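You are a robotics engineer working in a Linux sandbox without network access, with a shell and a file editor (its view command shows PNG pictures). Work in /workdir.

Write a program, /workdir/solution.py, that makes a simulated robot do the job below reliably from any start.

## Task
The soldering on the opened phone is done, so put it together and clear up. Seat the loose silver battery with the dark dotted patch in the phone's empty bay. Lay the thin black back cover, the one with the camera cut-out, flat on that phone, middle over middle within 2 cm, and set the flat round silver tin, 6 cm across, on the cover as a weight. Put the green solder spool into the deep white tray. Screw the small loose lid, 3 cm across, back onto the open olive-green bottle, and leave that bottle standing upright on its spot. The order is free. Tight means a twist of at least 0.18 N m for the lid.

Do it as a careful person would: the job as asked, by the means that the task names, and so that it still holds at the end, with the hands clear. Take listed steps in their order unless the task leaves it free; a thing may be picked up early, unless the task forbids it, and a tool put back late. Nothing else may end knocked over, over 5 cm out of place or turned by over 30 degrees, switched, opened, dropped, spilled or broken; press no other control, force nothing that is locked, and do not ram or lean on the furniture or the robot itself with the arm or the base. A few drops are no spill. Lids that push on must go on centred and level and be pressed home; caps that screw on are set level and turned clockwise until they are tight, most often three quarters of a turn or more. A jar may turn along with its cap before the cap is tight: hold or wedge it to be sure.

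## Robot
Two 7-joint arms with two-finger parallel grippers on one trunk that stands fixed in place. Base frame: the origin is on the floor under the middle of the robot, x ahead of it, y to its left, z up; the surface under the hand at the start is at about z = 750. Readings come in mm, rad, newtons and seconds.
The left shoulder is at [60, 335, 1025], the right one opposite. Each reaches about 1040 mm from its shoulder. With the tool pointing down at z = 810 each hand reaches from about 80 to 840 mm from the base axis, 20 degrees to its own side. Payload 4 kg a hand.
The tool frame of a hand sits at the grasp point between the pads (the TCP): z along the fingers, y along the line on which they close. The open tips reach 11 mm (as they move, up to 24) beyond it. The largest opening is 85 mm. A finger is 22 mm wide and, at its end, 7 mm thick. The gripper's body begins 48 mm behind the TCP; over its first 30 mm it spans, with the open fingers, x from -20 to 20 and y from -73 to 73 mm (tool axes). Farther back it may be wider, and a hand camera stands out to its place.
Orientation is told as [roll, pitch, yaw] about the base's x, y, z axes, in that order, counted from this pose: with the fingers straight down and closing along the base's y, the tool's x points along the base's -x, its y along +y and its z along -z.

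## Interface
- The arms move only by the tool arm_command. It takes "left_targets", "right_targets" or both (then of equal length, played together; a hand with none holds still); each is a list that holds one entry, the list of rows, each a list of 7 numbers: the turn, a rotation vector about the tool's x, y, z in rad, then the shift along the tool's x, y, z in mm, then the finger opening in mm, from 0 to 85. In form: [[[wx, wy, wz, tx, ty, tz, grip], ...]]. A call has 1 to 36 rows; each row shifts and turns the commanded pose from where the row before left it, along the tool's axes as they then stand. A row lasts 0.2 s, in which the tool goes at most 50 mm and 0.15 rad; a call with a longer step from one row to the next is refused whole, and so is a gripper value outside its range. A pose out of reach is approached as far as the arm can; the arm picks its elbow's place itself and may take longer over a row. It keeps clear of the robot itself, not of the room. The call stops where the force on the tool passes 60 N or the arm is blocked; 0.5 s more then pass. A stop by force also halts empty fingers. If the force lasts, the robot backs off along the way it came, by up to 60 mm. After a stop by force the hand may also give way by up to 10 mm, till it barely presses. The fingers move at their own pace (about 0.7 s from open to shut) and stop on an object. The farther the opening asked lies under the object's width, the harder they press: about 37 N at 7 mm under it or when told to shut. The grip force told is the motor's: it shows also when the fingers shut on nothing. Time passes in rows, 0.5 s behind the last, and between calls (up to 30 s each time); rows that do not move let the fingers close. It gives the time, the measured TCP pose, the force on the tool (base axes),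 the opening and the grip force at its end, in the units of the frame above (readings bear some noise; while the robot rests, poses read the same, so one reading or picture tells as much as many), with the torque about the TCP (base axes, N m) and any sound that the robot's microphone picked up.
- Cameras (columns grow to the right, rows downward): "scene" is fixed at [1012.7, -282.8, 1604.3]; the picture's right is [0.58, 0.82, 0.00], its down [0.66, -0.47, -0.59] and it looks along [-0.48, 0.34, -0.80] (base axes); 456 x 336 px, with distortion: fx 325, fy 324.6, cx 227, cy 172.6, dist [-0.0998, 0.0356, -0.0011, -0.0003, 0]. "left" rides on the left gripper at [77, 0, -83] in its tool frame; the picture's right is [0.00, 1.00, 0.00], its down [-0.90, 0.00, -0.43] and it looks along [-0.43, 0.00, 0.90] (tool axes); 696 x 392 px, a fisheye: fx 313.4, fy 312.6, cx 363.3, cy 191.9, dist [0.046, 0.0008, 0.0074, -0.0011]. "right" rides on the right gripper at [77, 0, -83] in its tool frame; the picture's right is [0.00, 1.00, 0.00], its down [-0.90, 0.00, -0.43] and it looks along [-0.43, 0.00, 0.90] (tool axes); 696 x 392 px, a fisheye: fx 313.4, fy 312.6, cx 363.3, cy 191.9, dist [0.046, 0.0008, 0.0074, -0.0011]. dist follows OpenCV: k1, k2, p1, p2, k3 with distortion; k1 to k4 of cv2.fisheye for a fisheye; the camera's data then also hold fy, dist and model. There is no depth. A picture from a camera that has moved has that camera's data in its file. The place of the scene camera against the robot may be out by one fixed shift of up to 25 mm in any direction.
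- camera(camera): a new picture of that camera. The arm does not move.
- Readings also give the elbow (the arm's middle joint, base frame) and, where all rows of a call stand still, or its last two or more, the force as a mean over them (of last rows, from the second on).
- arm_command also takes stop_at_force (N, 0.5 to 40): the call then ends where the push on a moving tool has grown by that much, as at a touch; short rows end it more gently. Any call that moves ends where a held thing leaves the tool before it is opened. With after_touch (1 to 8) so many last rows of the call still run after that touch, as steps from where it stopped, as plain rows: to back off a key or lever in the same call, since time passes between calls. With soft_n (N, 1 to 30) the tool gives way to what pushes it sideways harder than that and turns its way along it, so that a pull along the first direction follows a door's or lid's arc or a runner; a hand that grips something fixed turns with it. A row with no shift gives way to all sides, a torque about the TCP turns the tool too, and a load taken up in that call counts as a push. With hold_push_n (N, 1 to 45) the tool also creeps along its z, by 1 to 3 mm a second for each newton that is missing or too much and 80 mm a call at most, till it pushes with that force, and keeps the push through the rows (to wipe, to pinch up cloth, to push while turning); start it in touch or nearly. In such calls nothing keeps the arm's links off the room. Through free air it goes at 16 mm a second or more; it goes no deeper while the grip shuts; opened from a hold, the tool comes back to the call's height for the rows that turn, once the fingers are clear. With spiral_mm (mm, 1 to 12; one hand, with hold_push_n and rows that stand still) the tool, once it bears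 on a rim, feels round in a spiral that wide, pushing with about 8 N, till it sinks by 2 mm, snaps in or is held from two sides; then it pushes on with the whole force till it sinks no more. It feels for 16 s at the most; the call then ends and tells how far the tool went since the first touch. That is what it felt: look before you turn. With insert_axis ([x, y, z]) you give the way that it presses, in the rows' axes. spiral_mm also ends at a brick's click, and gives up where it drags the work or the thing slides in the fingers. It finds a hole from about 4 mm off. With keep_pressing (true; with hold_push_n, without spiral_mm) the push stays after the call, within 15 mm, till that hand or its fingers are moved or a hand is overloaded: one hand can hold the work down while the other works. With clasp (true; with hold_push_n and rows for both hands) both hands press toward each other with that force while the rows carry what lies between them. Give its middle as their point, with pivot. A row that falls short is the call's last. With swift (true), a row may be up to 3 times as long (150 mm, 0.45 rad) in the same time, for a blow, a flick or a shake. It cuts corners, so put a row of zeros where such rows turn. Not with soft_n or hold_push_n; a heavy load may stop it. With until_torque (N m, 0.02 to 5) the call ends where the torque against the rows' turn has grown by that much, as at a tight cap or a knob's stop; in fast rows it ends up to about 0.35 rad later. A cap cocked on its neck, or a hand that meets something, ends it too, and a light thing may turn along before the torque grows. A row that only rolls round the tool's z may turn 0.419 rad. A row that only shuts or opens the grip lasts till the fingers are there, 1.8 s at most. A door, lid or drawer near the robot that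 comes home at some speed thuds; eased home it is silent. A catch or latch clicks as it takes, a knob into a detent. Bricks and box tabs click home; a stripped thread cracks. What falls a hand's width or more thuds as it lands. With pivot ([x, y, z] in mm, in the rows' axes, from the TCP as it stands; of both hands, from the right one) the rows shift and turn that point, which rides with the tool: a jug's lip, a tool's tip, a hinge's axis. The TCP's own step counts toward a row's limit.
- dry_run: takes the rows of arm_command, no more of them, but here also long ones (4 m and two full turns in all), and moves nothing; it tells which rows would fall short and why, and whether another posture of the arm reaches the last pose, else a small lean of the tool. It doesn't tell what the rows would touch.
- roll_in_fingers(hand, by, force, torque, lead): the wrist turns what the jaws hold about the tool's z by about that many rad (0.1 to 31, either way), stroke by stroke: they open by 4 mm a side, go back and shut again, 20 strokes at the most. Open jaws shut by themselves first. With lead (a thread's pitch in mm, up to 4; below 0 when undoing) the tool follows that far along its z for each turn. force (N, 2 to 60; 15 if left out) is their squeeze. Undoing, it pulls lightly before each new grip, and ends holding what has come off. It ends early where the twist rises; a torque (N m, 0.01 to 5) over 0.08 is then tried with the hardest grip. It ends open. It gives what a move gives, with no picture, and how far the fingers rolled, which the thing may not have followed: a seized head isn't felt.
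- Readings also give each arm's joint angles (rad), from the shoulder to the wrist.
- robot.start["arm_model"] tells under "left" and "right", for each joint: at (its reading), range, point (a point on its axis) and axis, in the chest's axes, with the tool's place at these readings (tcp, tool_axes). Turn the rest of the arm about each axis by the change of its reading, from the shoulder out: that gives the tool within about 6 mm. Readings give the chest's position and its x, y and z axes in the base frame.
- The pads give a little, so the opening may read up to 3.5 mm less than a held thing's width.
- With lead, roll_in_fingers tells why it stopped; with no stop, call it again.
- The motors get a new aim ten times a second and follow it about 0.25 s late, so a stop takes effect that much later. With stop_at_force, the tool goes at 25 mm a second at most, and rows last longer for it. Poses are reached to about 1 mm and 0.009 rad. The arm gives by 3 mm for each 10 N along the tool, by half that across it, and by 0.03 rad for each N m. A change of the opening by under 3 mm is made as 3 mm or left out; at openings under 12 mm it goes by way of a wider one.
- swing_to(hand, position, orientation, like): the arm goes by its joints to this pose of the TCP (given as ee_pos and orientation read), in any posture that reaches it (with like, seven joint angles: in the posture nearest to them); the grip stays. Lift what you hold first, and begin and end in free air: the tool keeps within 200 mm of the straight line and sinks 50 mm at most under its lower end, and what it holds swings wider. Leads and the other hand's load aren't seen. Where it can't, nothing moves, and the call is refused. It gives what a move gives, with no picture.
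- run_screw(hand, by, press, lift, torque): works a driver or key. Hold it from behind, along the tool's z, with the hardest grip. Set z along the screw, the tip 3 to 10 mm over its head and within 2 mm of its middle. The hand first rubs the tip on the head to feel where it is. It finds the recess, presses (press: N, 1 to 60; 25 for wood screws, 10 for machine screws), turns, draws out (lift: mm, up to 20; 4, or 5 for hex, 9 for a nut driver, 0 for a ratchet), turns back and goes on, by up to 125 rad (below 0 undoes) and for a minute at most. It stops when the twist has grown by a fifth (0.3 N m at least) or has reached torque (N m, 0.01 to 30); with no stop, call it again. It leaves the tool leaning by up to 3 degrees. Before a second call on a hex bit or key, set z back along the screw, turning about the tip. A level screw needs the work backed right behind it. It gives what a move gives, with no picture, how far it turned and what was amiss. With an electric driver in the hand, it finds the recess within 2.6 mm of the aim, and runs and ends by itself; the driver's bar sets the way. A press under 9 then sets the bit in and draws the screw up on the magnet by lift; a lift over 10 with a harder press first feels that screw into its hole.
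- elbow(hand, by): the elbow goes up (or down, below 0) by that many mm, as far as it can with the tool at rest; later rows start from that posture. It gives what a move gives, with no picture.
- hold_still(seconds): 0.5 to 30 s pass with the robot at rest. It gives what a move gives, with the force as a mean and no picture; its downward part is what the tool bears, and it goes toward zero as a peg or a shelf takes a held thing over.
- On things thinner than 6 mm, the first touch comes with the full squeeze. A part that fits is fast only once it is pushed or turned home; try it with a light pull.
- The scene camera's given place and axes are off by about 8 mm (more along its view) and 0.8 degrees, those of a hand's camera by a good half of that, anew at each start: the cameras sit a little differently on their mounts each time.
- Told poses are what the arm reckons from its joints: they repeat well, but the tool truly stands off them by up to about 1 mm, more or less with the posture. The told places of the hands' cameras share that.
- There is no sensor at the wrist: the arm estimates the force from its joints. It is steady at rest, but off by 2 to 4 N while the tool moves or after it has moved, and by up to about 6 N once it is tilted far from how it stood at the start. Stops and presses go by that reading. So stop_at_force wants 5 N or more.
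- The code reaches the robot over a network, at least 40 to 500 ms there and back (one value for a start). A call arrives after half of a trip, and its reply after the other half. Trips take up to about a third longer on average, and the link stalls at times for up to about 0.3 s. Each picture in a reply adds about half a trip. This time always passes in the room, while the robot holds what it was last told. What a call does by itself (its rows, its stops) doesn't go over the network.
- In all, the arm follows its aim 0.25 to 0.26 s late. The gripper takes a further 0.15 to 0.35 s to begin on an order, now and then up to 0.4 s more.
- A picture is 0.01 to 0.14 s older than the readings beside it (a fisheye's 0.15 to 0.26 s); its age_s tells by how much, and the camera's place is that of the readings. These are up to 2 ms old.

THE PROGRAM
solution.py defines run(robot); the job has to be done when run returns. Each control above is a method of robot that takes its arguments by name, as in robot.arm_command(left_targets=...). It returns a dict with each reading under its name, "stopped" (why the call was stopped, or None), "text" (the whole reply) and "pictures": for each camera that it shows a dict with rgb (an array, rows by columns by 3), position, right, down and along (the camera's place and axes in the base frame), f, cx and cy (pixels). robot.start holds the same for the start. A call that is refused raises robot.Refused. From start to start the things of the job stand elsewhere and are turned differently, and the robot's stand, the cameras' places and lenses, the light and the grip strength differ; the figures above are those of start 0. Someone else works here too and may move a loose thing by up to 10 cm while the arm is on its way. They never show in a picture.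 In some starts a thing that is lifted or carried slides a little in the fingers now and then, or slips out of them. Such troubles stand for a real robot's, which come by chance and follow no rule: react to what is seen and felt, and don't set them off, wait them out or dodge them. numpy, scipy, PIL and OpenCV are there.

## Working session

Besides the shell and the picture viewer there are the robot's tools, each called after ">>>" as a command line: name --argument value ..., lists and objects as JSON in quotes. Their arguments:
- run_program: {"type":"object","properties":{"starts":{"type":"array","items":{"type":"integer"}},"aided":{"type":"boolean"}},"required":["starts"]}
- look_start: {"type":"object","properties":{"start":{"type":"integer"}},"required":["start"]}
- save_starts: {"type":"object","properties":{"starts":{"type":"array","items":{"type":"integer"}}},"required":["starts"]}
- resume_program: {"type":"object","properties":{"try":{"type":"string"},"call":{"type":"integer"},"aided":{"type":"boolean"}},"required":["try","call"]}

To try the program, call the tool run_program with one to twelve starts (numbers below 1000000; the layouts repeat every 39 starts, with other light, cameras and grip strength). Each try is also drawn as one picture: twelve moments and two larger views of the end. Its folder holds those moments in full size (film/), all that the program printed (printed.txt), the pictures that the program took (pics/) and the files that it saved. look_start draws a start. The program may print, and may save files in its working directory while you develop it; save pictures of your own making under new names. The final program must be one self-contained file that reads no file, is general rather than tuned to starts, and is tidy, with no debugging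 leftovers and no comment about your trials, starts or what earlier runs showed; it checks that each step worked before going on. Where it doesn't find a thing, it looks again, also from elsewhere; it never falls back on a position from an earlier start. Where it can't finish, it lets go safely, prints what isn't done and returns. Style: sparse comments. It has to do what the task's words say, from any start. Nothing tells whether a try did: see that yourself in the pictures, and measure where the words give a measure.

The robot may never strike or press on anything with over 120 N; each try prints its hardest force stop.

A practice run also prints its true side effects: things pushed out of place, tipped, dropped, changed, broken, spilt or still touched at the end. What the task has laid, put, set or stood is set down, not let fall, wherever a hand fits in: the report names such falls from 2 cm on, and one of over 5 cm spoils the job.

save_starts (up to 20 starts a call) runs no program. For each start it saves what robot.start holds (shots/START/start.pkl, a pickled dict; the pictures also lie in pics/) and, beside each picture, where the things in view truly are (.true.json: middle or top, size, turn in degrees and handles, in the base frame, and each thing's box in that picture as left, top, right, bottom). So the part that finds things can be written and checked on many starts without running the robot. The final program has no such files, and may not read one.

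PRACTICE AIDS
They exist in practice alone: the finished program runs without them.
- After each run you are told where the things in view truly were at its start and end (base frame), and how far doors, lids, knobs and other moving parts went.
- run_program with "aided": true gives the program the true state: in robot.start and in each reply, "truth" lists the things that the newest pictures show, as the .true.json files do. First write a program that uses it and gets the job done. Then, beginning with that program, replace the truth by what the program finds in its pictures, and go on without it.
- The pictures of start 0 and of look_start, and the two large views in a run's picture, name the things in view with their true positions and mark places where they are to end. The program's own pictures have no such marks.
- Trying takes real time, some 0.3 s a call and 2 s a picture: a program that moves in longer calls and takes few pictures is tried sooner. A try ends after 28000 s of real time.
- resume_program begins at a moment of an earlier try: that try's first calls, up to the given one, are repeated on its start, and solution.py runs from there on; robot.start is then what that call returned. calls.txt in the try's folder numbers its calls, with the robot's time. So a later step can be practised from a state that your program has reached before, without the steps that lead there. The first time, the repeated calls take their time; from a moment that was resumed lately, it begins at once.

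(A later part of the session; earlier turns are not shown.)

>>> run_program --starts '[120,121,122,123,124,125,126,127,128,129]' --aided false

```text
start 120: the program ran to its end; ended at 438 s after 243 calls; force stops 0; side effects: none; picture: runs/041_start120/film.png
truly, at the start (base frame, mm): phone battery middle [600.0, 230.0, 754.0], turned -90.0 degrees; phone battery bay top [424.0, -55.0, 755.0], turned -90.0 degrees; back cover middle [550.0, 53.0, 765.0], turned -85.0 degrees; opened phone middle [424.0, -37.0, 756.0], turned -90.0 degrees; alcohol pad tin middle [807.0, 124.0, 757.0], turned -71.0 degrees; solder spool middle [489.0, 213.0, 765.0], turned -89.0 degrees; white tray top [771.0, -150.0, 753.0], turned -105.0 degrees; flux bottle middle [876.0, 247.0, 791.0], turned -40.0 degrees; lamp head middle [471.0, -280.0, 1115.0], turned to -0.0 degrees (shut 0.0, open 50.0); mouse wheel middle [454.0, 326.0, 777.0], turned to -0.0 degrees (shut 0.0, open 360.0); secondary mouse button middle [455.0, 309.0, 771.0], turned to -0.0 degrees (shut 0.0, open 2.0); primary mouse button middle [456.0, 343.0, 771.0], turned to -0.0 degrees (shut 0.0, open 2.0); mouse pad middle [506.0, 265.0, 751.0], turned -90.0 degrees; computer mouse middle [426.0, 326.0, 771.0], turned -91.0 degrees; job sheet middle [514.0, 340.0, 752.0], its own corners [[455.0, 405.0, 750.0], [435.0, 302.0, 752.0], [572.0, 274.0, 752.0], [593.0, 377.0, 752.0]], 100% lying open; lid middle [410.0, 100.0, 758.0], turned -90.0 degrees
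truly, at the end (base frame, mm): phone battery bay top [424.0, -57.0, 755.0], turned -90.0 degrees; back cover middle [424.0, -38.0, 762.0], turned -90.0 degrees; opened phone middle [424.0, -38.0, 756.0], turned -90.0 degrees; alcohol pad tin middle [423.0, -37.0, 770.0], turned -61.0 degrees; solder spool middle [772.0, -148.0, 767.0], turned -77.0 degrees; white tray top [771.0, -150.0, 753.0], turned -105.0 degrees; flux bottle middle [877.0, 248.0, 791.0], turned -55.0 degrees; lid middle [877.0, 248.0, 831.0], turned 119.0 degrees; cleaning sponge middle [800.0, 200.0, 761.0]; toothbrush middle [805.0, 340.0, 758.0], turned -86.0 degrees; needle cap middle [1011.0, 247.0, 798.0], turned -90.0 degrees; needle bottle middle [1000.0, 230.0, 774.0], turned -90.0 degrees; lid middle [1000.0, 100.0, 860.0], turned -90.0 degrees; alcohol bottle middle [1000.0, 100.0, 806.0], turned -90.0 degrees; lamp head middle [471.0, -280.0, 1115.0], turned to -0.0 degrees (shut 0.0, open 50.0); desolder wick reel middle [643.0, 50.0, 766.0], turned -80.0 degrees
truly, parts that move: lamp head turns from 0 (shut) to 50 (open) degrees: -0 at the start, -0 to -0 on the way, -0 at the end; mouse wheel turns from 0 (shut) to 360 (open) degrees: -0 at the start, -0 to -0 on the way, -0 at the end; secondary mouse button turns from 0 (shut) to 2 (open) degrees: -0 at the start, -0 to -0 on the way, -0 at the end; primary mouse button turns from 0 (shut) to 2 (open) degrees: -0 at the start, -0 to -0 on the way, -0 at the end; holder jaw slides from 0 (shut) to 35 (open) mm: -0 at the start, -0 to -0 on the way, -0 at the end; heating plate switch slides from 0 (shut) to 8 (open) mm: -0 at the start, -0 to -0 on the way, -0 at the end; tweezers leg turns from 0 (shut) to 4 (open) degrees: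 -0 at the start, -0 to -0 on the way, -0 at the end; speaker plate screw turns from 0 (shut) to 1080 (open) degrees: -0 at the start, -0 to -0 on the way, -0 at the end
close_bottle: the left arm did not get there (stopped in row 3 (left hand): the held thing left the tool; the commanded pose is now the measured one)
return_bottle: the left arm did not get there (stopped in row 3 (left hand): the held thing left the tool; the commanded pose is now the measured one)
All done.
t 437.5

start 121: the program ran to its end; ended at 400 s after 211 calls; force stops 0; side effects: none; picture: runs/041_start121/film.png
truly, at the start (base frame, mm): phone battery middle [600.0, 280.0, 754.0], turned -90.0 degrees; phone battery bay top [424.0, -5.0, 755.0], turned -90.0 degrees; back cover middle [550.0, 104.0, 765.0], turned -85.0 degrees; opened phone middle [424.0, 14.0, 756.0], turned -90.0 degrees; alcohol pad tin middle [930.0, 275.0, 757.0], turned 63.0 degrees; solder spool middle [390.0, 275.0, 765.0], turned 128.0 degrees; white tray top [796.0, -39.0, 753.0], turned 90.0 degrees; flux bottle middle [796.0, 153.0, 791.0], turned 148.0 degrees; lamp head middle [471.0, -230.0, 1115.0], turned to -0.0 degrees (shut 0.0, open 50.0); gooseneck lamp middle [511.0, -280.0, 947.0], turned -90.0 degrees; precision screwdriver middle [459.0, -133.0, 762.0], turned 15.0 degrees; tweezers middle [470.0, -127.0, 755.0], turned -130.0 degrees; tweezers leg middle [478.0, -125.0, 755.0], turned to -0.0 degrees (shut 0.0, open 4.0); fan rotor middle [544.0, -207.0, 782.0], turned to 0.0 degrees (shut 0.0, open 360.0); screwdriver swivel cap middle [472.0, -194.0, 760.0], turned to -7.6 degrees (shut 0.0, open 360.0); opening pick middle [501.0, -54.0, 753.0], turned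 -123.0 degrees
truly, at the end (base frame, mm): back cover middle [425.0, 14.0, 762.0], turned -90.0 degrees; opened phone middle [425.0, 14.0, 756.0], turned -90.0 degrees; solder spool middle [796.0, -43.0, 767.0], turned 41.0 degrees; white tray top [796.0, -39.0, 753.0], turned 90.0 degrees; flux bottle middle [796.0, 152.0, 791.0], turned 170.0 degrees; lid middle [796.0, 152.0, 831.0], turned -169.0 degrees; cleaning sponge middle [800.0, 250.0, 761.0]; desolder wick reel middle [642.0, 100.0, 766.0], turned -80.0 degrees; board holder middle [615.0, 124.0, 764.0], turned -90.0 degrees; holder jaw middle [615.0, 84.0, 767.0], slid to -0.0 (shut 0.0, open 35.0); rosin pot middle [629.0, 18.0, 758.0], turned -90.0 degrees; lid middle [1000.0, 150.0, 860.0], turned -90.0 degrees; white tray middle [796.0, -39.0, 766.0], turned 90.0 degrees; alcohol bottle middle [1000.0, 150.0, 806.0], turned -90.0 degrees; lamp head middle [471.0, -230.0, 1115.0], turned to -0.0 degrees (shut 0.0, open 50.0); phone case middle [512.0, 106.0, 758.0], turned -84.0 degrees
truly, parts that move: lamp head turns from 0 (shut) to 50 (open) degrees: -0 at the start, -0 to -0 on the way, -0 at the end; tweezers leg turns from 0 (shut) to 4 (open) degrees: -0 at the start, -0 to -0 on the way, -0 at the end; fan rotor turns from 0 (shut) to 360 (open) degrees: 0 at the start, 0 to 0 on the way, 0 at the end; screwdriver swivel cap turns from 0 (shut) to 360 (open) degrees: -7.6 at the start, -7.6 to -7.6 on the way, -7.6 at the end; mouse wheel turns from 0 (shut) to 360 (open) degrees: -0 at the start, -0 to -0 on the way, -0 at the end; secondary mouse button turns from 0 (shut) to 2 (open) degrees: -0 at the start, -0 to -0 on the way, -0 at the end; primary mouse button turns from 0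 (shut) to 2 (open) degrees: -0 at the start, -0 to -0 on the way, -0 at the end; holder jaw slides from 0 (shut) to 35 (open) mm: -0 at the start, -0 to -0 on the way, -0 at the end
All done.
t 400.1

start 122: the program ran to its end; ended at 1011 s after 560 calls; force stops 0; side effects: none; picture: runs/041_start122/film.png
truly, at the start (base frame, mm): phone battery middle [548.0, 194.0, 754.0], turned 0.0 degrees; phone battery bay top [374.0, -55.0, 755.0], turned -90.0 degrees; back cover middle [500.0, 53.0, 765.0], turned -85.0 degrees; opened phone middle [374.0, -37.0, 756.0], turned -90.0 degrees; alcohol pad tin middle [832.0, 115.0, 757.0], turned 82.0 degrees; solder spool middle [439.0, 211.0, 765.0], turned 180.0 degrees; white tray top [728.0, -199.0, 753.0], turned 80.0 degrees; flux bottle middle [664.0, 198.0, 791.0], turned 153.0 degrees; lamp head middle [421.0, -280.0, 1115.0], turned to -0.0 degrees (shut 0.0, open 50.0); gooseneck lamp middle [461.0, -331.0, 947.0], turned -90.0 degrees; crumpled tissue middle [504.0, -122.0, 763.0]; mouse wheel middle [404.0, 326.0, 777.0], turned to -0.0 degrees (shut 0.0, open 360.0); opening pick middle [451.0, -104.0, 753.0], turned -123.0 degrees; secondary mouse button middle [405.0, 309.0, 771.0], turned to -0.0 degrees (shut 0.0, open 2.0); primary mouse button middle [406.0, 343.0, 771.0], turned to -0.0 degrees (shut 0.0, open 2.0); silicone repair mat middle [457.0, -77.0, 753.0], turned -90.0 degrees
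truly, at the end (base frame, mm): phone battery middle [550.0, 184.0, 754.0], turned -1.0 degrees; phone battery bay top [374.0, -55.0, 755.0], turned -90.0 degrees; back cover middle [500.0, 53.0, 765.0], turned -85.0 degrees; opened phone middle [374.0, -37.0, 756.0], turned -90.0 degrees; alcohol pad tin middle [832.0, 115.0, 757.0], turned 82.0 degrees; solder spool middle [730.0, -198.0, 767.0], turned -141.0 degrees; white tray top [728.0, -199.0, 753.0], turned 80.0 degrees; flux bottle middle [664.0, 198.0, 791.0], turned 147.0 degrees; lid middle [664.0, 198.0, 831.0], turned 130.0 degrees; job sheet middle [464.0, 340.0, 752.0], its own corners [[405.0, 405.0, 750.0], [385.0, 302.0, 752.0], [522.0, 275.0, 752.0], [543.0, 377.0, 752.0]], 100% lying open; mouse pad middle [456.0, 266.0, 751.0], turned -90.0 degrees; secondary mouse button middle [405.0, 308.0, 771.0], turned to -0.0 degrees (shut 0.0, open 2.0); heating plate switch middle [595.0, 470.0, 773.0], slid to -0.0 (shut 0.0, open 8.0); computer mouse middle [375.0, 326.0, 771.0], turned -91.0 degrees; heat dial middle [588.0, 520.0, 777.0], turned to 0.0 degrees (shut 0.0, open 180.0); toothbrush middle [755.0, 340.0, 758.0], turned -86.0 degrees
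truly, parts that move: lamp head turns from 0 (shut) to 50 (open) degrees: -0 at the start, -0 to -0 on the way, -0 at the end; mouse wheel turns from 0 (shut) to 360 (open) degrees: -0 at the start, -0 to -0 on the way, -0 at the end; secondary mouse button turns from 0 (shut) to 2 (open) degrees: -0 at the start, -0 to -0 on the way, -0 at the end; primary mouse button turns from 0 (shut) to 2 (open) degrees: -0 at the start, -0 to -0 on the way, -0 at the end; heating plate switch slides from 0 (shut) to 8 (open) mm: -0 at the start, -0 to -0 on the way, -0 at the end; holder jaw slides from 0 (shut) to 35 (open) mm: -0 at the start, -0 to -0 on the way, -0 at the end; tweezers leg turns from 0 (shut) to 4 (open) degrees: -0 at the start, -0 to -0 on the way, -0 at the end; speaker plate screw turns from 0 (shut) to 1080 (open) degrees: 0 at the start, 0 to 0 on the way, 0 at the end
seat_battery: the fingers did not get round the battery
seat_battery: the fingers did not get round the battery
seat_battery: the fingers did not get round the battery
seat_battery: the fingers did not get round the battery
seat_battery: the fingers did not get round the battery
seat_battery: the fingers did not get round the battery
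seat_battery: the fingers did not get round the battery
seat_battery: the fingers did not get round the battery
seat_battery: the fingers did not get round the battery
seat_battery: the fingers did not get round the battery
seat_battery: the fingers did not get round the battery
seat_battery: the fingers did not get round the battery
Not done: battery into its bay; cover onto the phone; tin onto the cover
t 1010.9

start 123: the program ran to its end; ended at 430 s after 194 calls; force stops 0; side effects: none; picture: runs/041_start123/film.png
truly, at the start (base frame, mm): phone battery middle [599.0, 254.0, 754.0], turned -175.0 degrees; phone battery bay top [392.0, 48.0, 756.0], turned 85.0 degrees; back cover middle [550.0, 103.0, 765.0], turned -85.0 degrees; opened phone middle [390.0, 30.0, 757.0], turned 85.0 degrees; alcohol pad tin middle [893.0, 342.0, 757.0], turned 2.0 degrees; solder spool middle [489.0, 284.0, 765.0], turned -93.0 degrees; white tray top [785.0, -75.0, 753.0], turned 67.0 degrees; flux bottle middle [875.0, 223.0, 791.0], turned 73.0 degrees; lamp head middle [471.0, -230.0, 1115.0], turned to -0.0 degrees (shut 0.0, open 50.0); precision screwdriver middle [459.0, -133.0, 762.0], turned 15.0 degrees; tweezers middle [470.0, -128.0, 755.0], turned -130.0 degrees; opening pick middle [501.0, -54.0, 753.0], turned -123.0 degrees; tweezers leg middle [478.0, -125.0, 755.0], turned to -0.0 degrees (shut 0.0, open 4.0); silicone repair mat middle [507.0, -27.0, 753.0], turned -90.0 degrees; crumpled tissue middle [554.0, -72.0, 763.0]; screwdriver swivel cap middle [471.0, -194.0, 760.0], turned to -7.6 degrees (shut 0.0, open 360.0)
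truly, at the end (base frame, mm): phone battery bay top [392.0, 48.0, 756.0], turned 85.0 degrees; back cover middle [391.0, 30.0, 763.0], turned 84.0 degrees; opened phone middle [390.0, 30.0, 757.0], turned 85.0 degrees; alcohol pad tin middle [391.0, 31.0, 771.0], turned -51.0 degrees; solder spool middle [784.0, -76.0, 767.0], turned -76.0 degrees; white tray top [785.0, -75.0, 753.0], turned 67.0 degrees; flux bottle middle [876.0, 223.0, 791.0], turned 59.0 degrees; lid middle [876.0, 223.0, 831.0], turned 173.0 degrees; cleaning sponge middle [800.0, 250.0, 761.0]; lid middle [1000.0, 150.0, 860.0], turned -90.0 degrees; needle cap middle [1011.0, 297.0, 798.0], turned -90.0 degrees; alcohol bottle middle [1000.0, 150.0, 806.0], turned -90.0 degrees; needle bottle middle [1000.0, 280.0, 774.0], turned -90.0 degrees; toothbrush middle [805.0, 390.0, 758.0], turned -86.0 degrees; desolder wick reel middle [643.0, 100.0, 766.0], turned -80.0 degrees; board holder middle [615.0, 124.0, 764.0], turned -90.0 degrees
truly, parts that move: lamp head turns from 0 (shut) to 50 (open) degrees: -0 at the start, -0 to -0 on the way, -0 at the end; tweezers leg turns from 0 (shut) to 4 (open) degrees: -0 at the start, -0 to -0 on the way, -0 at the end; screwdriver swivel cap turns from 0 (shut) to 360 (open) degrees: -7.6 at the start, -7.6 to -7.6 on the way, -7.6 at the end; secondary mouse button turns from 0 (shut) to 2 (open) degrees: -0 at the start, -0 to -0 on the way, -0 at the end; primary mouse button turns from 0 (shut) to 2 (open) degrees: -0 at the start, -0 to -0 on the way, -0 at the end; focus knob turns from -150 (shut) to 150 (open) degrees: -0.7 at the start, -0.7 to -0.7 on the way, -0.7 at the end; mouse wheel turns from 0 (shut) to 360 (open) degrees: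 -0 at the start, -0 to -0 on the way, -0 at the end; holder jaw slides from 0 (shut) to 35 (open) mm: -0 at the start, -0 to -0 on the way, -0 at the end
All done.
t 429.6

start 124: the program ran to its end; ended at 381 s after 194 calls; force stops 0; side effects: none; picture: runs/041_start124/film.png
truly, at the start (base frame, mm): phone battery middle [559.0, 267.0, 754.0], turned 144.0 degrees; phone battery bay top [424.0, -5.0, 755.0], turned -90.0 degrees; back cover middle [550.0, 103.0, 765.0], turned -85.0 degrees; opened phone middle [424.0, 13.0, 756.0], turned -90.0 degrees; alcohol pad tin middle [820.0, 100.0, 757.0], turned 86.0 degrees; solder spool middle [384.0, 277.0, 765.0], turned -14.0 degrees; white tray top [729.0, -133.0, 753.0], turned -90.0 degrees; flux bottle middle [890.0, 176.0, 791.0], turned -171.0 degrees; lamp head middle [471.0, -230.0, 1115.0], turned to -0.0 degrees (shut 0.0, open 50.0); secondary mouse button middle [455.0, 359.0, 771.0], turned to -0.0 degrees (shut 0.0, open 2.0); primary mouse button middle [456.0, 393.0, 771.0], turned to -0.0 degrees (shut 0.0, open 2.0); computer mouse middle [426.0, 376.0, 771.0], turned -91.0 degrees; gooseneck lamp middle [511.0, -281.0, 947.0], turned -90.0 degrees; mouse pad middle [506.0, 315.0, 751.0], turned -90.0 degrees; job sheet middle [514.0, 390.0, 752.0], its own corners [[455.0, 455.0, 750.0], [435.0, 352.0, 752.0], [572.0, 324.0, 752.0], [593.0, 427.0, 752.0]], 100% lying open; precision screwdriver middle [459.0, -133.0, 762.0], turned 15.0 degrees
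truly, at the end (base frame, mm): phone battery bay top [425.0, -5.0, 755.0], turned -90.0 degrees; back cover middle [425.0, 14.0, 762.0], turned -90.0 degrees; opened phone middle [425.0, 14.0, 756.0], turned -90.0 degrees; alcohol pad tin middle [425.0, 14.0, 770.0], turned 61.0 degrees; solder spool middle [726.0, -134.0, 767.0], turned -100.0 degrees; white tray top [729.0, -133.0, 753.0], turned -90.0 degrees; flux bottle middle [891.0, 176.0, 791.0], turned 173.0 degrees; lid middle [891.0, 176.0, 831.0], turned 160.0 degrees; lid middle [1000.0, 150.0, 860.0], turned -90.0 degrees; cleaning sponge middle [800.0, 250.0, 761.0]; alcohol bottle middle [1000.0, 150.0, 806.0], turned -90.0 degrees; needle cap middle [1011.0, 297.0, 798.0], turned -90.0 degrees; needle bottle middle [1000.0, 280.0, 774.0], turned -90.0 degrees; desolder wick reel middle [644.0, 100.0, 766.0], turned -79.0 degrees; small plastic cup middle [1000.0, 50.0, 770.0], turned -90.0 degrees; toothbrush middle [805.0, 390.0, 758.0], turned -86.0 degrees
truly, parts that move: lamp head turns from 0 (shut) to 50 (open) degrees: -0 at the start, -0 to -0 on the way, -0 at the end; secondary mouse button turns from 0 (shut) to 2 (open) degrees: -0 at the start, -0 to -0 on the way, -0 at the end; primary mouse button turns from 0 (shut) to 2 (open) degrees: -0 at the start, -0 to -0 on the way, -0 at the end; mouse wheel turns from 0 (shut) to 360 (open) degrees: -0 at the start, -0 to -0 on the way, -0 at the end; tweezers leg turns from 0 (shut) to 4 (open) degrees: -0 at the start, -0 to -0 on the way, -0 at the end; holder jaw slides from 0 (shut) to 35 (open) mm: -0 at the start, -0 to -0 on the way, -0 at the end; fan rotor turns from 0 (shut) to 360 (open) degrees: 0 at the start, 0 to 0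 on the way, 0 at the end; fan switch slides from 0 (shut) to 6 (open) mm: -0 at the start, -0 to -0 on the way, -0 at the end
All done.
t 380.9

start 125: the program ran to its end; ended at 415 s after 193 calls; force stops 0; side effects: none; picture: runs/041_start125/film.png
truly, at the start (base frame, mm): phone battery middle [600.0, 230.0, 754.0], turned -90.0 degrees; phone battery bay top [424.0, -55.0, 755.0], turned -90.0 degrees; back cover middle [550.0, 53.0, 765.0], turned -85.0 degrees; opened phone middle [424.0, -37.0, 756.0], turned -90.0 degrees; alcohol pad tin middle [808.0, 74.0, 757.0], turned -130.0 degrees; solder spool middle [506.0, 193.0, 765.0], turned -106.0 degrees; white tray top [807.0, -208.0, 753.0], turned -80.0 degrees; flux bottle middle [746.0, 178.0, 791.0], turned 97.0 degrees; lamp head middle [471.0, -280.0, 1115.0], turned to -0.0 degrees (shut 0.0, open 50.0); gooseneck lamp middle [511.0, -331.0, 947.0], turned -90.0 degrees; fan rotor middle [543.0, -258.0, 782.0], turned to 0.0 degrees (shut 0.0, open 360.0); crumpled tissue middle [554.0, -122.0, 763.0]; small cooling fan middle [551.0, -257.0, 770.0], turned -91.0 degrees; precision screwdriver middle [459.0, -183.0, 762.0], turned 15.0 degrees; tweezers leg middle [478.0, -175.0, 755.0], turned to -0.0 degrees (shut 0.0, open 4.0); tweezers middle [470.0, -178.0, 755.0], turned -130.0 degrees
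truly, at the end (base frame, mm): phone battery bay top [424.0, -56.0, 755.0], turned -90.0 degrees; back cover middle [424.0, -37.0, 762.0], turned -90.0 degrees; opened phone middle [424.0, -37.0, 756.0], turned -90.0 degrees; alcohol pad tin middle [424.0, -38.0, 770.0], turned -156.0 degrees; solder spool middle [807.0, -207.0, 767.0], turned -55.0 degrees; white tray top [807.0, -208.0, 753.0], turned -80.0 degrees; flux bottle middle [747.0, 178.0, 791.0], turned 81.0 degrees; lid middle [747.0, 178.0, 831.0], turned 119.0 degrees; cleaning sponge middle [800.0, 200.0, 761.0]; board holder middle [615.0, 74.0, 764.0], turned -90.0 degrees; desolder wick reel middle [643.0, 50.0, 766.0], turned -80.0 degrees; holder jaw middle [615.0, 33.0, 767.0], slid to -0.0 (shut 0.0, open 35.0); toothbrush middle [805.0, 340.0, 758.0], turned -86.0 degrees; mouse pad middle [506.0, 265.0, 751.0], turned -90.0 degrees; sim card middle [618.0, -4.0, 753.0], turned -98.0 degrees; phone case middle [512.0, 56.0, 758.0], turned -85.0 degrees
truly, parts that move: lamp head turns from 0 (shut) to 50 (open) degrees: -0 at the start, -0 to -0 on the way, -0 at the end; fan rotor turns from 0 (shut) to 360 (open) degrees: 0 at the start, 0 to 0 on the way, 0 at the end; tweezers leg turns from 0 (shut) to 4 (open) degrees: -0 at the start, -0 to -0 on the way, -0 at the end; mouse wheel turns from 0 (shut) to 360 (open) degrees: -0 at the start, -0 to -0 on the way, -0 at the end; secondary mouse button turns from 0 (shut) to 2 (open) degrees: -0 at the start, -0 to -0 on the way, -0 at the end; primary mouse button turns from 0 (shut) to 2 (open) degrees: -0 at the start, -0 to -0 on the way, -0 at the end; holder jaw slides from 0 (shut) to 35 (open) mm: -0 at the start, -0 to -0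 on the way, -0 at the end; heating plate switch slides from 0 (shut) to 8 (open) mm: -0 at the start, -0 to -0 on the way, -0 at the end
All done.
t 415.1

start 126: the program ran to its end; ended at 370 s after 195 calls; force stops 0; side effects: none; picture: runs/041_start126/film.png
truly, at the start (base frame, mm): phone battery middle [600.0, 180.0, 754.0], turned -90.0 degrees; phone battery bay top [424.0, -105.0, 755.0], turned -90.0 degrees; back cover middle [550.0, 4.0, 765.0], turned -85.0 degrees; opened phone middle [424.0, -86.0, 756.0], turned -90.0 degrees; alcohol pad tin middle [840.0, -54.0, 757.0], turned 91.0 degrees; solder spool middle [515.0, 178.0, 765.0], turned -117.0 degrees; white tray top [729.0, -233.0, 753.0], turned -90.0 degrees; flux bottle middle [881.0, -132.0, 791.0], turned 19.0 degrees; lamp head middle [471.0, -330.0, 1115.0], turned to -0.0 degrees (shut 0.0, open 50.0); secondary mouse button middle [455.0, 259.0, 771.0], turned to -0.0 degrees (shut 0.0, open 2.0); lid middle [410.0, 50.0, 758.0], turned -90.0 degrees; mouse pad middle [505.0, 215.0, 751.0], turned -90.0 degrees; computer mouse middle [425.0, 277.0, 771.0], turned -91.0 degrees; primary mouse button middle [456.0, 293.0, 771.0], turned to -0.0 degrees (shut 0.0, open 2.0); sim card holder middle [498.0, 15.0, 755.0], turned -84.0 degrees; phone case middle [512.0, 7.0, 758.0], turned -84.0 degrees
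truly, at the end (base frame, mm): phone battery bay top [423.0, -105.0, 755.0], turned -90.0 degrees; back cover middle [423.0, -87.0, 762.0], turned -90.0 degrees; opened phone middle [423.0, -87.0, 756.0], turned -90.0 degrees; alcohol pad tin middle [424.0, -91.0, 770.0], turned 68.0 degrees; solder spool middle [727.0, -233.0, 767.0], turned -89.0 degrees; white tray top [729.0, -233.0, 753.0], turned -90.0 degrees; flux bottle middle [882.0, -135.0, 791.0], turned 7.0 degrees; lid middle [882.0, -135.0, 831.0], turned 118.0 degrees; eject pin middle [900.0, -231.0, 753.0], turned -90.0 degrees; big plastic cup middle [1000.0, -150.0, 785.0], turned -90.0 degrees; white tray middle [729.0, -233.0, 766.0], turned -90.0 degrees; small plastic cup middle [1000.0, -50.0, 770.0], turned -90.0 degrees; lid middle [1000.0, 50.0, 860.0], turned -90.0 degrees; cap of the black glue tube middle [636.0, -159.0, 770.0], turned 26.0 degrees; alcohol bottle middle [1000.0, 50.0, 806.0], turned -90.0 degrees; rosin pot middle [629.0, -82.0, 758.0], turned -90.0 degrees
truly, parts that move: lamp head turns from 0 (shut) to 50 (open) degrees: -0 at the start, -0 to -0 on the way, -0 at the end; secondary mouse button turns from 0 (shut) to 2 (open) degrees: -0 at the start, -0 to -0 on the way, -0 at the end; primary mouse button turns from 0 (shut) to 2 (open) degrees: -0 at the start, -0 to -0 on the way, -0 at the end; heating plate switch slides from 0 (shut) to 8 (open) mm: -0 at the start, -0 to -0 on the way, -0 at the end; mouse wheel turns from 0 (shut) to 360 (open) degrees: -0 at the start, -0 to -0 on the way, -0 at the end; holder jaw slides from 0 (shut) to 35 (open) mm: -0 at the start, -0 to -0 on the way, -0 at the end; heat dial turns from 0 (shut) to 180 (open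) degrees: 0 at the start, 0 to 0 on the way, 0 at the end; fan rotor turns from 0 (shut) to 360 (open) degrees: 0 at the start, 0 to 0 on the way, 0 at the end
All done.
t 370.2

start 127: the program ran to its end; ended at 404 s after 222 calls; force stops 0; side effects: none; picture: runs/041_start127/film.png
truly, at the start (base frame, mm): phone battery middle [550.0, 280.0, 754.0], turned -90.0 degrees; phone battery bay top [374.0, -5.0, 755.0], turned -90.0 degrees; back cover middle [500.0, 103.0, 765.0], turned -85.0 degrees; opened phone middle [374.0, 13.0, 756.0], turned -90.0 degrees; alcohol pad tin middle [881.0, 291.0, 757.0], turned -121.0 degrees; solder spool middle [432.0, 290.0, 765.0], turned 78.0 degrees; white tray top [721.0, -146.0, 753.0], turned -98.0 degrees; flux bottle middle [821.0, 37.0, 791.0], turned 174.0 degrees; lamp head middle [421.0, -230.0, 1115.0], turned to -0.0 degrees (shut 0.0, open 50.0); gooseneck lamp middle [461.0, -281.0, 947.0], turned -90.0 degrees; fan rotor middle [493.0, -208.0, 782.0], turned to 0.0 degrees (shut 0.0, open 360.0); lamp switch middle [484.0, -281.0, 800.0], slid to -0.0 (shut 0.0, open 6.0); small cooling fan middle [501.0, -207.0, 770.0], turned -91.0 degrees; cap of the white glue tube middle [552.0, -178.0, 767.0], turned -150.0 degrees; white glue tube middle [553.0, -118.0, 763.0], turned -150.0 degrees; black glue tube middle [587.0, -119.0, 765.0], turned 26.0 degrees
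truly, at the end (base frame, mm): phone battery bay top [373.0, -6.0, 755.0], turned -89.0 degrees; back cover middle [373.0, 12.0, 762.0], turned -90.0 degrees; opened phone middle [373.0, 12.0, 756.0], turned -89.0 degrees; alcohol pad tin middle [374.0, 12.0, 770.0], turned -167.0 degrees; solder spool middle [722.0, -144.0, 767.0], turned 99.0 degrees; white tray top [721.0, -146.0, 753.0], turned -98.0 degrees; flux bottle middle [823.0, 36.0, 791.0], turned 168.0 degrees; lid middle [823.0, 36.0, 831.0], turned 108.0 degrees; lid middle [950.0, 150.0, 860.0], turned -90.0 degrees; small plastic cup middle [950.0, 50.0, 770.0], turned -90.0 degrees; alcohol bottle middle [950.0, 150.0, 806.0], turned -90.0 degrees; desolder wick reel middle [593.0, 100.0, 766.0], turned -80.0 degrees; cleaning sponge middle [750.0, 250.0, 761.0]; big plastic cup middle [950.0, -50.0, 785.0], turned -90.0 degrees; eject pin middle [850.0, -131.0, 753.0], turned -90.0 degrees; rosin pot middle [579.0, 18.0, 758.0], turned -90.0 degrees
truly, parts that move: lamp head turns from 0 (shut) to 50 (open) degrees: -0 at the start, -0 to -0 on the way, -0 at the end; fan rotor turns from 0 (shut) to 360 (open) degrees: 0 at the start, 0 to 0 on the way, 0 at the end; lamp switch slides from 0 (shut) to 6 (open) mm: -0 at the start, -0 to -0 on the way, -0 at the end; mouse wheel turns from 0 (shut) to 360 (open) degrees: -0 at the start, -0 to -0 on the way, -0 at the end; secondary mouse button turns from 0 (shut) to 2 (open) degrees: -0 at the start, -0 to -0 on the way, -0 at the end; primary mouse button turns from 0 (shut) to 2 (open) degrees: -0 at the start, -0 to -0 on the way, -0 at the end; holder jaw slides from 0 (shut) to 35 (open) mm: -0 at the start, -0 to -0 on the way, -0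 at the end; tweezers leg turns from 0 (shut) to 4 (open) degrees: -0 at the start, -0 to -0 on the way, -0 at the end
seat_battery: the left arm did not get there (stopped in row 5 (left hand): the held thing left the tool; the commanded pose is now the measured one)
All done.
t 404.5

start 128: the program ran to its end; ended at 443 s after 218 calls; force stops 0; side effects: none; picture: runs/041_start128/film.png
truly, at the start (base frame, mm): phone battery middle [608.0, 219.0, 754.0], turned -16.0 degrees; phone battery bay top [424.0, -55.0, 755.0], turned -90.0 degrees; back cover middle [550.0, 54.0, 765.0], turned -85.0 degrees; opened phone middle [424.0, -36.0, 756.0], turned -90.0 degrees; alcohol pad tin middle [702.0, 272.0, 757.0], turned -91.0 degrees; solder spool middle [448.0, 244.0, 765.0], turned -86.0 degrees; white tray top [769.0, -133.0, 753.0], turned 73.0 degrees; flux bottle middle [917.0, 42.0, 791.0], turned 37.0 degrees; lamp head middle [471.0, -280.0, 1115.0], turned to -0.0 degrees (shut 0.0, open 50.0); gooseneck lamp middle [511.0, -330.0, 947.0], turned -90.0 degrees; secondary mouse button middle [455.0, 309.0, 771.0], turned to -0.0 degrees (shut 0.0, open 2.0); precision screwdriver middle [459.0, -183.0, 762.0], turned 15.0 degrees; tweezers middle [470.0, -177.0, 755.0], turned -130.0 degrees; tweezers leg middle [478.0, -175.0, 755.0], turned to -0.0 degrees (shut 0.0, open 4.0); opening pick middle [501.0, -104.0, 753.0], turned -123.0 degrees; computer mouse middle [425.0, 327.0, 771.0], turned -91.0 degrees
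truly, at the end (base frame, mm): phone battery bay top [423.0, -56.0, 755.0], turned -90.0 degrees; back cover middle [423.0, -38.0, 762.0], turned -90.0 degrees; opened phone middle [423.0, -38.0, 756.0], turned -90.0 degrees; alcohol pad tin middle [424.0, -37.0, 770.0], turned -130.0 degrees; solder spool middle [769.0, -132.0, 767.0], turned -56.0 degrees; white tray top [769.0, -133.0, 753.0], turned 73.0 degrees; flux bottle middle [917.0, 43.0, 791.0], turned 38.0 degrees; lid middle [917.0, 43.0, 831.0], turned 116.0 degrees; lid middle [1000.0, 100.0, 860.0], turned -90.0 degrees; alcohol bottle middle [1000.0, 100.0, 806.0], turned -90.0 degrees; small plastic cup middle [1000.0, 0.0, 770.0], turned -90.0 degrees; cleaning sponge middle [800.0, 200.0, 761.0]; needle cap middle [1011.0, 247.0, 798.0], turned -90.0 degrees; big plastic cup middle [1000.0, -100.0, 785.0], turned -90.0 degrees; needle bottle middle [1000.0, 230.0, 774.0], turned -90.0 degrees; desolder wick reel middle [643.0, 51.0, 766.0], turned -80.0 degrees
truly, parts that move: lamp head turns from 0 (shut) to 50 (open) degrees: -0 at the start, -0 to -0 on the way, -0 at the end; secondary mouse button turns from 0 (shut) to 2 (open) degrees: -0 at the start, -0 to -0 on the way, -0 at the end; tweezers leg turns from 0 (shut) to 4 (open) degrees: -0 at the start, -0 to -0 on the way, -0 at the end; primary mouse button turns from 0 (shut) to 2 (open) degrees: -0 at the start, -0 to -0 on the way, -0 at the end; mouse wheel turns from 0 (shut) to 360 (open) degrees: -0 at the start, -0 to -0 on the way, -0 at the end; holder jaw slides from 0 (shut) to 35 (open) mm: -0 at the start, -0 to -0 on the way, -0 at the end; heating plate switch slides from 0 (shut) to 8 (open) mm: -0 at the start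, -0 to -0 on the way, -0 at the end; plate corner screw turns from 0 (shut) to 1080 (open) degrees: 0 at the start, 0 to 0 on the way, 0 at the end
seat_battery: the left arm did not get there (stopped in row 3 (left hand): the held thing left the tool; the commanded pose is now the measured one)
All done.
t 443.3

start 129: the program ran to its end; ended at 310 s after 154 calls; force stops 0; side effects: none; picture: runs/041_start129/film.png
truly, at the start (base frame, mm): phone battery middle [600.0, 230.0, 754.0], turned -90.0 degrees; phone battery bay top [424.0, -55.0, 755.0], turned -90.0 degrees; back cover middle [550.0, 53.0, 765.0], turned -85.0 degrees; opened phone middle [424.0, -37.0, 756.0], turned -90.0 degrees; alcohol pad tin middle [874.0, 85.0, 757.0], turned -158.0 degrees; solder spool middle [505.0, 198.0, 765.0], turned 24.0 degrees; white tray top [787.0, -112.0, 753.0], turned 73.0 degrees; flux bottle middle [713.0, 142.0, 791.0], turned -116.0 degrees; lamp head middle [471.0, -280.0, 1115.0], turned to -0.0 degrees (shut 0.0, open 50.0); precision screwdriver middle [459.0, -183.0, 762.0], turned 15.0 degrees; tweezers middle [470.0, -178.0, 755.0], turned -130.0 degrees; tweezers leg middle [478.0, -175.0, 755.0], turned to -0.0 degrees (shut 0.0, open 4.0); opening pick middle [501.0, -104.0, 753.0], turned -123.0 degrees; gooseneck lamp middle [511.0, -331.0, 947.0], turned -90.0 degrees; crumpled tissue middle [554.0, -122.0, 763.0]; silicone repair mat middle [507.0, -77.0, 753.0], turned -90.0 degrees
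truly, at the end (base frame, mm): phone battery bay top [423.0, -55.0, 755.0], turned -89.0 degrees; back cover middle [422.0, -37.0, 762.0], turned -90.0 degrees; opened phone middle [422.0, -37.0, 756.0], turned -89.0 degrees; alcohol pad tin middle [424.0, -37.0, 770.0], turned 174.0 degrees; solder spool middle [789.0, -112.0, 767.0], turned 59.0 degrees; white tray top [787.0, -112.0, 753.0], turned 73.0 degrees; flux bottle middle [710.0, 142.0, 791.0], turned -122.0 degrees; lid middle [710.0, 142.0, 831.0], turned 109.0 degrees; mouse pad middle [506.0, 265.0, 751.0], turned -90.0 degrees; job sheet middle [514.0, 340.0, 752.0], its own corners [[455.0, 405.0, 750.0], [435.0, 302.0, 752.0], [572.0, 274.0, 752.0], [593.0, 377.0, 752.0]], 100% lying open; secondary mouse button middle [455.0, 309.0, 771.0], turned to -0.0 degrees (shut 0.0, open 2.0); primary mouse button middle [456.0, 343.0, 771.0], turned to -0.0 degrees (shut 0.0, open 2.0); cleaning sponge middle [800.0, 200.0, 761.0]; board holder middle [615.0, 74.0, 764.0], turned -90.0 degrees; computer mouse middle [426.0, 326.0, 771.0], turned -91.0 degrees; toothbrush middle [805.0, 340.0, 758.0], turned -86.0 degrees
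truly, parts that move: lamp head turns from 0 (shut) to 50 (open) degrees: -0 at the start, -0 to -0 on the way, -0 at the end; tweezers leg turns from 0 (shut) to 4 (open) degrees: -0 at the start, -0 to -0 on the way, -0 at the end; mouse wheel turns from 0 (shut) to 360 (open) degrees: -0 at the start, -0 to -0 on the way, -0 at the end; secondary mouse button turns from 0 (shut) to 2 (open) degrees: -0 at the start, -0 to -0 on the way, -0 at the end; primary mouse button turns from 0 (shut) to 2 (open) degrees: -0 at the start, -0 to -0 on the way, -0 at the end; holder jaw slides from 0 (shut) to 35 (open) mm: -0 at the start, -0 to -0 on the way, -0 at the end; heating plate switch slides from 0 (shut) to 8 (open) mm: -0 at the start, -0 to -0 on the way, -0 at the end; board corner screw turns from 0 (shut) to 1080 (open) degrees: 0 at the start, 0 to 0 on the way, 0 at the end
All done.
t 309.7
```

```bash
cd /workdir && grep -n "" runs/041_start122/trace.txt | awk '/===== seat_battery/{f=1} f{print}' | grep -v "go<fly\|pic \[" | head -120 | cut -c1-190
```

```text
55:===== seat_battery
60:     LOC phone 1 0.94 [372.8 -38.6] -89.7 z759.0   
61:     LOC phone 1 0.97 [373.8 -37.2] -89.8 z759.0   
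66:     LOC battery 1 0.99 [548.  192.8] -0.2 z756.0   
67:48 t91 l go<pick<lay [544.9, 192.1, 801.0] F [1.7, 2.2, 1.1] g 75.1 q    
68:49 t94 l touch<pick<lay [545.0, 191.9, 769.8] F [1.8, 1.6, 1.6] g 75.1 q  stopped in row 15 (left hand): the force on the tool changed by as muc  
69:50 t95 l go<touch<pick [545.0, 192.1, 772.9] F [3.0, 0.3, -0.8] g 75.1 q    
70:51 t97 l touch<pick<lay [547.7, 192.5, 770.1] F [1.8, 1.6, 0.1] g 75.1 q  stopped in row 5 (left hand): the force on the tool changed by as much  
71:52 t97 l go<pick<lay [548.3, 193.2, 772.4] F [1.3, -0.6, -1.3] g 75.1 q    
72:53 t99 l set_grip<grip<pick [549.5, 192.9, 776.1] F [1.0, 0.3, 4.4] g 56.3 q    
73:54 t100 l set_grip<pick<lay [549.4, 192.9, 776.4] F [0.7, 0.1, -1.6] g 75.1 q    
74:55 t102 l go<draw_back<pick [549.8, 192.4, 846.2] F [1.6, 0.6, -1.1] g 75.1 q    
75:56 t103 l go<draw_back<pick [550.4, 192.1, 845.2] F [1.6, 0.1, -0.5] g 85.3 q    
83:     LOC battery 2 0.98 [548.4 192.8] -0.2 z755.0   
84:     LOC battery 2 0.92 [548.4 191.2] -0.4 z763.0   
85:     LOC battery 2 0.74 [549.4 191. ] 0.0 z771.0   LOW
86:     SET battery 2 0.98 [548.3 192.8] -0.4 z755.9   
87:     SET battery 2 0.98 [548.3 192.8] -0.3 z756.0   
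88:     SET battery 2 0.98 [548.3 192.8] -0.4 z756.1   
89:!!!!! let_go the fingers did not get round the battery
90:64 t114 l set_grip<let_go<let_go [531.9, 288.1, 926.1] F [2.7, 0.7, 0.2] g 85.3 q    
94:     LOC phone 1 0.98 [373.4 -37.2] -89.8 z759.0   
99:     LOC battery 1 0.99 [547.9 192.4] -0.2 z755.9   
100:72 t127 l go<probe<feel_over [546.6, 192.1, 812.5] F [0.3, 2.5, -1.5] g 20.3 q    
101:73 t130 l touch<probe<feel_over [546.4, 191.5, 780.4] F [2.1, 1.5, 0.7] g 20.3 q  stopped in row 14 (left hand): the force on the tool changed by as muc  
102:74 t132 l go<draw_back<feel_over [546.4, 192.0, 851.3] F [1.2, 1.7, -1.2] g 20.3 q    
103:75 t134 l go<draw_back<feel_over [546.7, 191.9, 851.7] F [0.8, 0.9, -0.3] g 75.1 q    
104:76 t135 l go<pick<lay [570.6, 192.7, 800.7] F [2.7, 0.4, -0.9] g 75.1 q    
105:77 t138 l touch<pick<lay [570.9, 192.4, 771.6] F [0.8, 2.0, 1.9] g 75.1 q  stopped in row 12 (left hand): the force on the tool changed by as muc  
106:78 t139 l go<touch<pick [571.2, 191.9, 774.6] F [1.2, 1.6, -0.4] g 75.1 q    
107:79 t140 l touch<pick<lay [570.7, 193.0, 769.7] F [1.5, 2.7, 1.3] g 75.1 q  stopped in row 5 (left hand): the force on the tool changed by as much  
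108:80 t141 l go<pick<lay [569.3, 193.0, 771.1] F [2.0, 5.0, -2.6] g 74.5 q    
109:81 t142 l set_grip<grip<pick [570.6, 190.2, 773.9] F [2.2, 0.8, 2.1] g 56.3 q    
110:82 t144 l set_grip<pick<lay [569.8, 192.3, 772.5] F [0.4, 4.0, -0.3] g 75.1 q    
111:83 t145 l go<draw_back<pick [569.5, 186.8, 842.4] F [2.0, 2.4, -1.1] g 75.1 q    
112:84 t147 l go<draw_back<pick [568.7, 186.4, 842.4] F [1.7, 2.5, -1.1] g 85.3 q    
120:     LOC battery 2 0.98 [548.3 194.8] -0.4 z755.0   
121:     LOC battery 2 0.90 [548.5 193.4] -0.6 z763.0   
122:     LOC battery 2 0.72 [549.3 192.4] -1.0 z771.0   LOW
123:     SET battery 2 0.98 [548.4 194.8] -0.4 z756.6   
124:     SET battery 2 0.98 [548.4 194.8] -0.4 z756.5   
125:     SET battery 2 0.98 [548.4 194.8] -0.4 z756.6   
126:!!!!! let_go the fingers did not get round the battery
127:92 t157 l set_grip<let_go<let_go [532.9, 288.1, 925.7] F [1.1, 2.4, -2.3] g 85.3 q    
131:     LOC phone 1 0.98 [373.8 -37.4] -89.8 z759.0   
136:     LOC battery 1 0.99 [548.6 194.6] -0.4 z756.5   
137:100 t171 l go<probe<feel_over [548.2, 194.7, 812.4] F [1.5, 0.8, 0.5] g 20.3 q    
138:101 t175 l touch<probe<feel_over [548.1, 194.6, 780.3] F [2.6, 3.1, 1.7] g 20.3 q  stopped in row 15 (left hand): the force on the tool changed by as muc  
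139:102 t177 l go<draw_back<feel_over [547.8, 194.9, 850.2] F [1.7, 0.4, -0.1] g 20.3 q    
140:103 t179 l go<draw_back<feel_over [548.0, 194.7, 850.7] F [1.8, 0.3, -0.1] g 74.8 q    
141:104 t180 l go<pick<lay [548.4, 194.1, 800.5] F [-0.1, 1.9, 0.0] g 74.8 q    
142:105 t184 l touch<pick<lay [548.7, 194.6, 769.1] F [-0.1, 1.0, 1.1] g 75.1 q  stopped in row 14 (left hand): the force on the tool changed by as muc  
143:106 t184 l go<pick<lay [548.2, 195.2, 770.8] F [-0.1, 0.8, -0.3] g 74.8 q    
144:107 t186 l set_grip<grip<pick [549.8, 197.2, 773.6] F [-0.9, 4.6, 4.9] g 56.8 q    
145:108 t187 l set_grip<pick<lay [549.8, 197.3, 773.8] F [-0.5, 1.2, -0.2] g 75.1 q    
146:109 t189 l go<draw_back<pick [550.1, 203.5, 843.6] F [0.2, 3.0, 1.2] g 75.1 q    
147:110 t190 l go<draw_back<pick [550.5, 204.7, 843.1] F [-0.2, 1.5, 1.7] g 85.3 q    
148:111 t191 l go<probe<<lambda> [549.4, 246.9, 810.0] F [1.0, 1.3, -0.2] g 20.0 q    
149:112 t195 l touch<probe<<lambda> [549.3, 247.0, 776.1] F [1.8, 1.8, 0.9] g 20.0 q  stopped in row 16 (left hand): the force on the tool changed by as muc  
150:113 t197 l go<probe<<lambda> [548.6, 143.3, 810.4] F [1.8, 1.9, -1.1] g 20.0 q    
151:114 t200 l touch<probe<<lambda> [548.4, 143.1, 786.3] F [1.4, 2.0, -0.3] g 20.0 q  stopped in row 10 (left hand): the force on the tool changed by as muc  
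152:115 t201 l go<touch<probe [548.3, 143.2, 790.3] F [-0.1, 1.5, -2.4] g 20.0 q    
153:116 t202 l touch<probe<<lambda> [548.6, 142.8, 786.3] F [0.2, 0.5, -1.5] g 20.0 q  stopped in row 5 (left hand): the force on the tool changed by as much  
157:120 t207 l go<probe<nudge [548.1, 194.2, 809.9] F [1.1, 2.2, 1.7] g 20.0 q    
158:121 t211 l touch<probe<nudge [547.6, 194.7, 780.6] F [1.2, 0.9, 0.8] g 20.0 q  stopped in row 14 (left hand): the force on the tool changed by as muc  
159:122 t214 l go<nudge<make_room [550.4, 213.2, 780.3] F [0.7, -2.6, 4.8] g 20.3 q    
160:123 t215 l go<probe<nudge [547.4, 217.4, 804.8] F [1.9, 0.6, -1.4] g 20.0 q    
161:124 t218 l touch<probe<nudge [548.7, 214.8, 780.4] F [1.4, 1.5, -1.2] g 20.0 q  stopped in row 11 (left hand): the force on the tool changed by as muc  
162:125 t220 l go<draw_back<nudge [548.3, 215.1, 850.5] F [-0.4, 0.4, -2.2] g 20.0 q    
163:126 t221 l go<draw_back<nudge [548.1, 215.7, 850.4] F [-0.6, 1.0, -2.1] g 85.3 q    
171:     LOC battery 2 0.98 [548.8 190.4] -0.6 z755.0   
172:     LOC battery 2 0.92 [549.  188.6] -0.2 z763.0   
173:     LOC battery 2 0.73 [549.8 188.8] -0.8 z771.0   LOW
174:     SET battery 2 0.98 [548.9 190.5] -0.8 z756.3   
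175:     SET battery 2 0.98 [548.9 190.4] -0.8 z756.4   
176:     SET battery 2 0.98 [548.9 190.5] -0.8 z756.4   
177:!!!!! let_go the fingers did not get round the battery
178:134 t232 l set_grip<let_go<let_go [532.1, 291.4, 925.6] F [0.5, 1.2, -1.4] g 85.3 q    
182:     LOC phone 1 0.98 [373.8 -37.2] -89.7 z759.0   
187:     LOC battery 1 0.99 [548.5 190.3] -0.6 z756.3   
188:142 t244 l go<probe<feel_over [548.1, 191.0, 812.6] F [0.7, 2.7, -2.0] g 19.7 q    
189:143 t247 l touch<probe<feel_over [548.5, 190.4, 780.6] F [3.6, 2.0, -0.3] g 19.7 q  stopped in row 14 (left hand): the force on the tool changed by as muc  
190:144 t248 l go<draw_back<feel_over [548.0, 191.1, 851.0] F [0.5, 2.0, -2.3] g 19.7 q    
191:145 t250 l go<draw_back<feel_over [547.6, 191.5, 851.0] F [1.1, 1.2, -2.7] g 74.8 q    
192:146 t252 l go<pick<lay [570.8, 190.6, 800.6] F [0.0, 1.6, 2.1] g 74.8 q    
193:147 t255 l touch<pick<lay [571.2, 189.5, 770.0] F [-0.2, 2.6, 3.2] g 74.8 q  stopped in row 14 (left hand): the force on the tool changed by as muc  
194:148 t256 l go<pick<lay [570.5, 190.5, 771.8] F [1.7, 1.9, 1.1] g 74.8 q    
195:149 t257 l set_grip<grip<pick [572.1, 190.2, 775.8] F [1.7, 2.2, 6.8] g 56.0 q    
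196:150 t259 l set_grip<pick<lay [572.2, 190.3, 776.1] F [1.6, 1.7, 0.7] g 74.8 q    
197:151 t260 l go<draw_back<pick [572.2, 190.1, 846.4] F [2.0, 0.3, 0.9] g 74.8 q    
198:152 t262 l go<draw_back<pick [572.1, 190.2, 846.1] F [1.5, 0.9, 0.0] g 85.3 q    
199:153 t264 l go<probe<<lambda> [548.1, 241.9, 810.0] F [0.0, 2.1, -2.3] g 20.0 q    
200:154 t268 l touch<probe<<lambda> [548.7, 242.4, 776.3] F [0.2, -0.5, 0.3] g 20.0 q  stopped in row 15 (left hand): the force on the tool changed by as muc  
201:155 t270 l go<probe<<lambda> [547.0, 138.5, 809.7] F [-0.3, 2.3, -0.6] g 20.0 q    
202:156 t273 l touch<probe<<lambda> [547.9, 137.9, 786.3] F [0.3, 2.4, 1.2] g 19.7 q  stopped in row 9 (left hand): the force on the tool changed by as much  
203:157 t274 l go<touch<probe [547.8, 138.2, 790.0] F [1.1, 2.8, -0.3] g 20.0 q    
204:158 t275 l touch<probe<<lambda> [547.3, 139.1, 786.4] F [0.4, 2.1, -0.1] g 19.7 q  stopped in row 5 (left hand): the force on the tool changed by as much  
208:162 t280 l go<probe<nudge [548.7, 190.4, 810.2] F [3.1, 2.9, -2.3] g 20.0 q    
209:163 t283 l touch<probe<nudge [548.1, 190.3, 780.4] F [0.7, 1.2, -0.9] g 20.0 q  stopped in row 13 (left hand): the force on the tool changed by as muc  
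210:164 t286 l go<nudge<make_room [550.6, 207.5, 780.5] F [0.4, -3.7, 5.1] g 20.0 q    
211:165 t288 l go<probe<nudge [547.5, 214.3, 804.4] F [1.6, 1.0, -2.6] g 20.0 q    
212:166 t290 l touch<probe<nudge [548.6, 211.3, 780.3] F [-0.3, 1.5, -0.1] g 19.7 q  stopped in row 11 (left hand): the force on the tool changed by as muc  
213:167 t292 l go<draw_back<nudge [548.5, 211.2, 851.2] F [1.0, 2.9, 0.1] g 20.0 q    
214:168 t294 l go<draw_back<nudge [548.6, 210.9, 851.9] F [0.6, 2.8, 0.5] g 85.3 q    
222:     LOC battery 2 0.97 [548.7 190.7] -0.6 z755.0   
223:     LOC battery 2 0.92 [549.1 188.7] 0.0 z763.0   
224:     LOC battery 2 0.74 [549.9 188.7] -0.8 z771.0   LOW
225:     SET battery 2 0.97 [548.9 190.6] -0.8 z756.7   
226:     SET battery 2 0.97 [548.9 190.6] -0.8 z756.7   
227:     SET battery 2 0.97 [548.9 190.6] -0.7 z756.6   
228:!!!!! let_go the fingers did not get round the battery
229:176 t306 l set_grip<let_go<let_go [533.6, 286.4, 925.9] F [1.7, 1.0, -1.6] g 85.3 q    
233:     LOC phone 1 0.97 [373.6 -37. ] -89.8 z759.0   
238:     LOC battery 1 0.98 [548.7 190.6] -0.4 z756.6   
239:184 t318 l go<probe<feel_over [548.3, 190.2, 812.0] F [1.3, 2.0, -2.5] g 20.0 q    
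240:185 t322 l touch<probe<feel_over [548.7, 190.7, 780.6] F [-0.8, 0.0, 0.7] g 20.0 q  stopped in row 14 (left hand): the force on the tool changed by as muc  
241:186 t323 l go<draw_back<feel_over [548.6, 190.9, 850.8] F [-0.9, 2.6, -1.5] g 20.0 q    
242:187 t325 l go<draw_back<feel_over [548.5, 191.0, 850.9] F [-0.1, 0.8, -1.2] g 75.7 q    
243:188 t326 l go<pick<lay [549.2, 190.7, 800.4] F [1.0, -0.2, -1.2] g 75.7 q    
244:189 t329 l touch<pick<lay [548.9, 190.2, 772.4] F [0.0, 2.9, 2.4] g 75.7 q  stopped in row 12 (left hand): the force on the tool changed by as muc  
```

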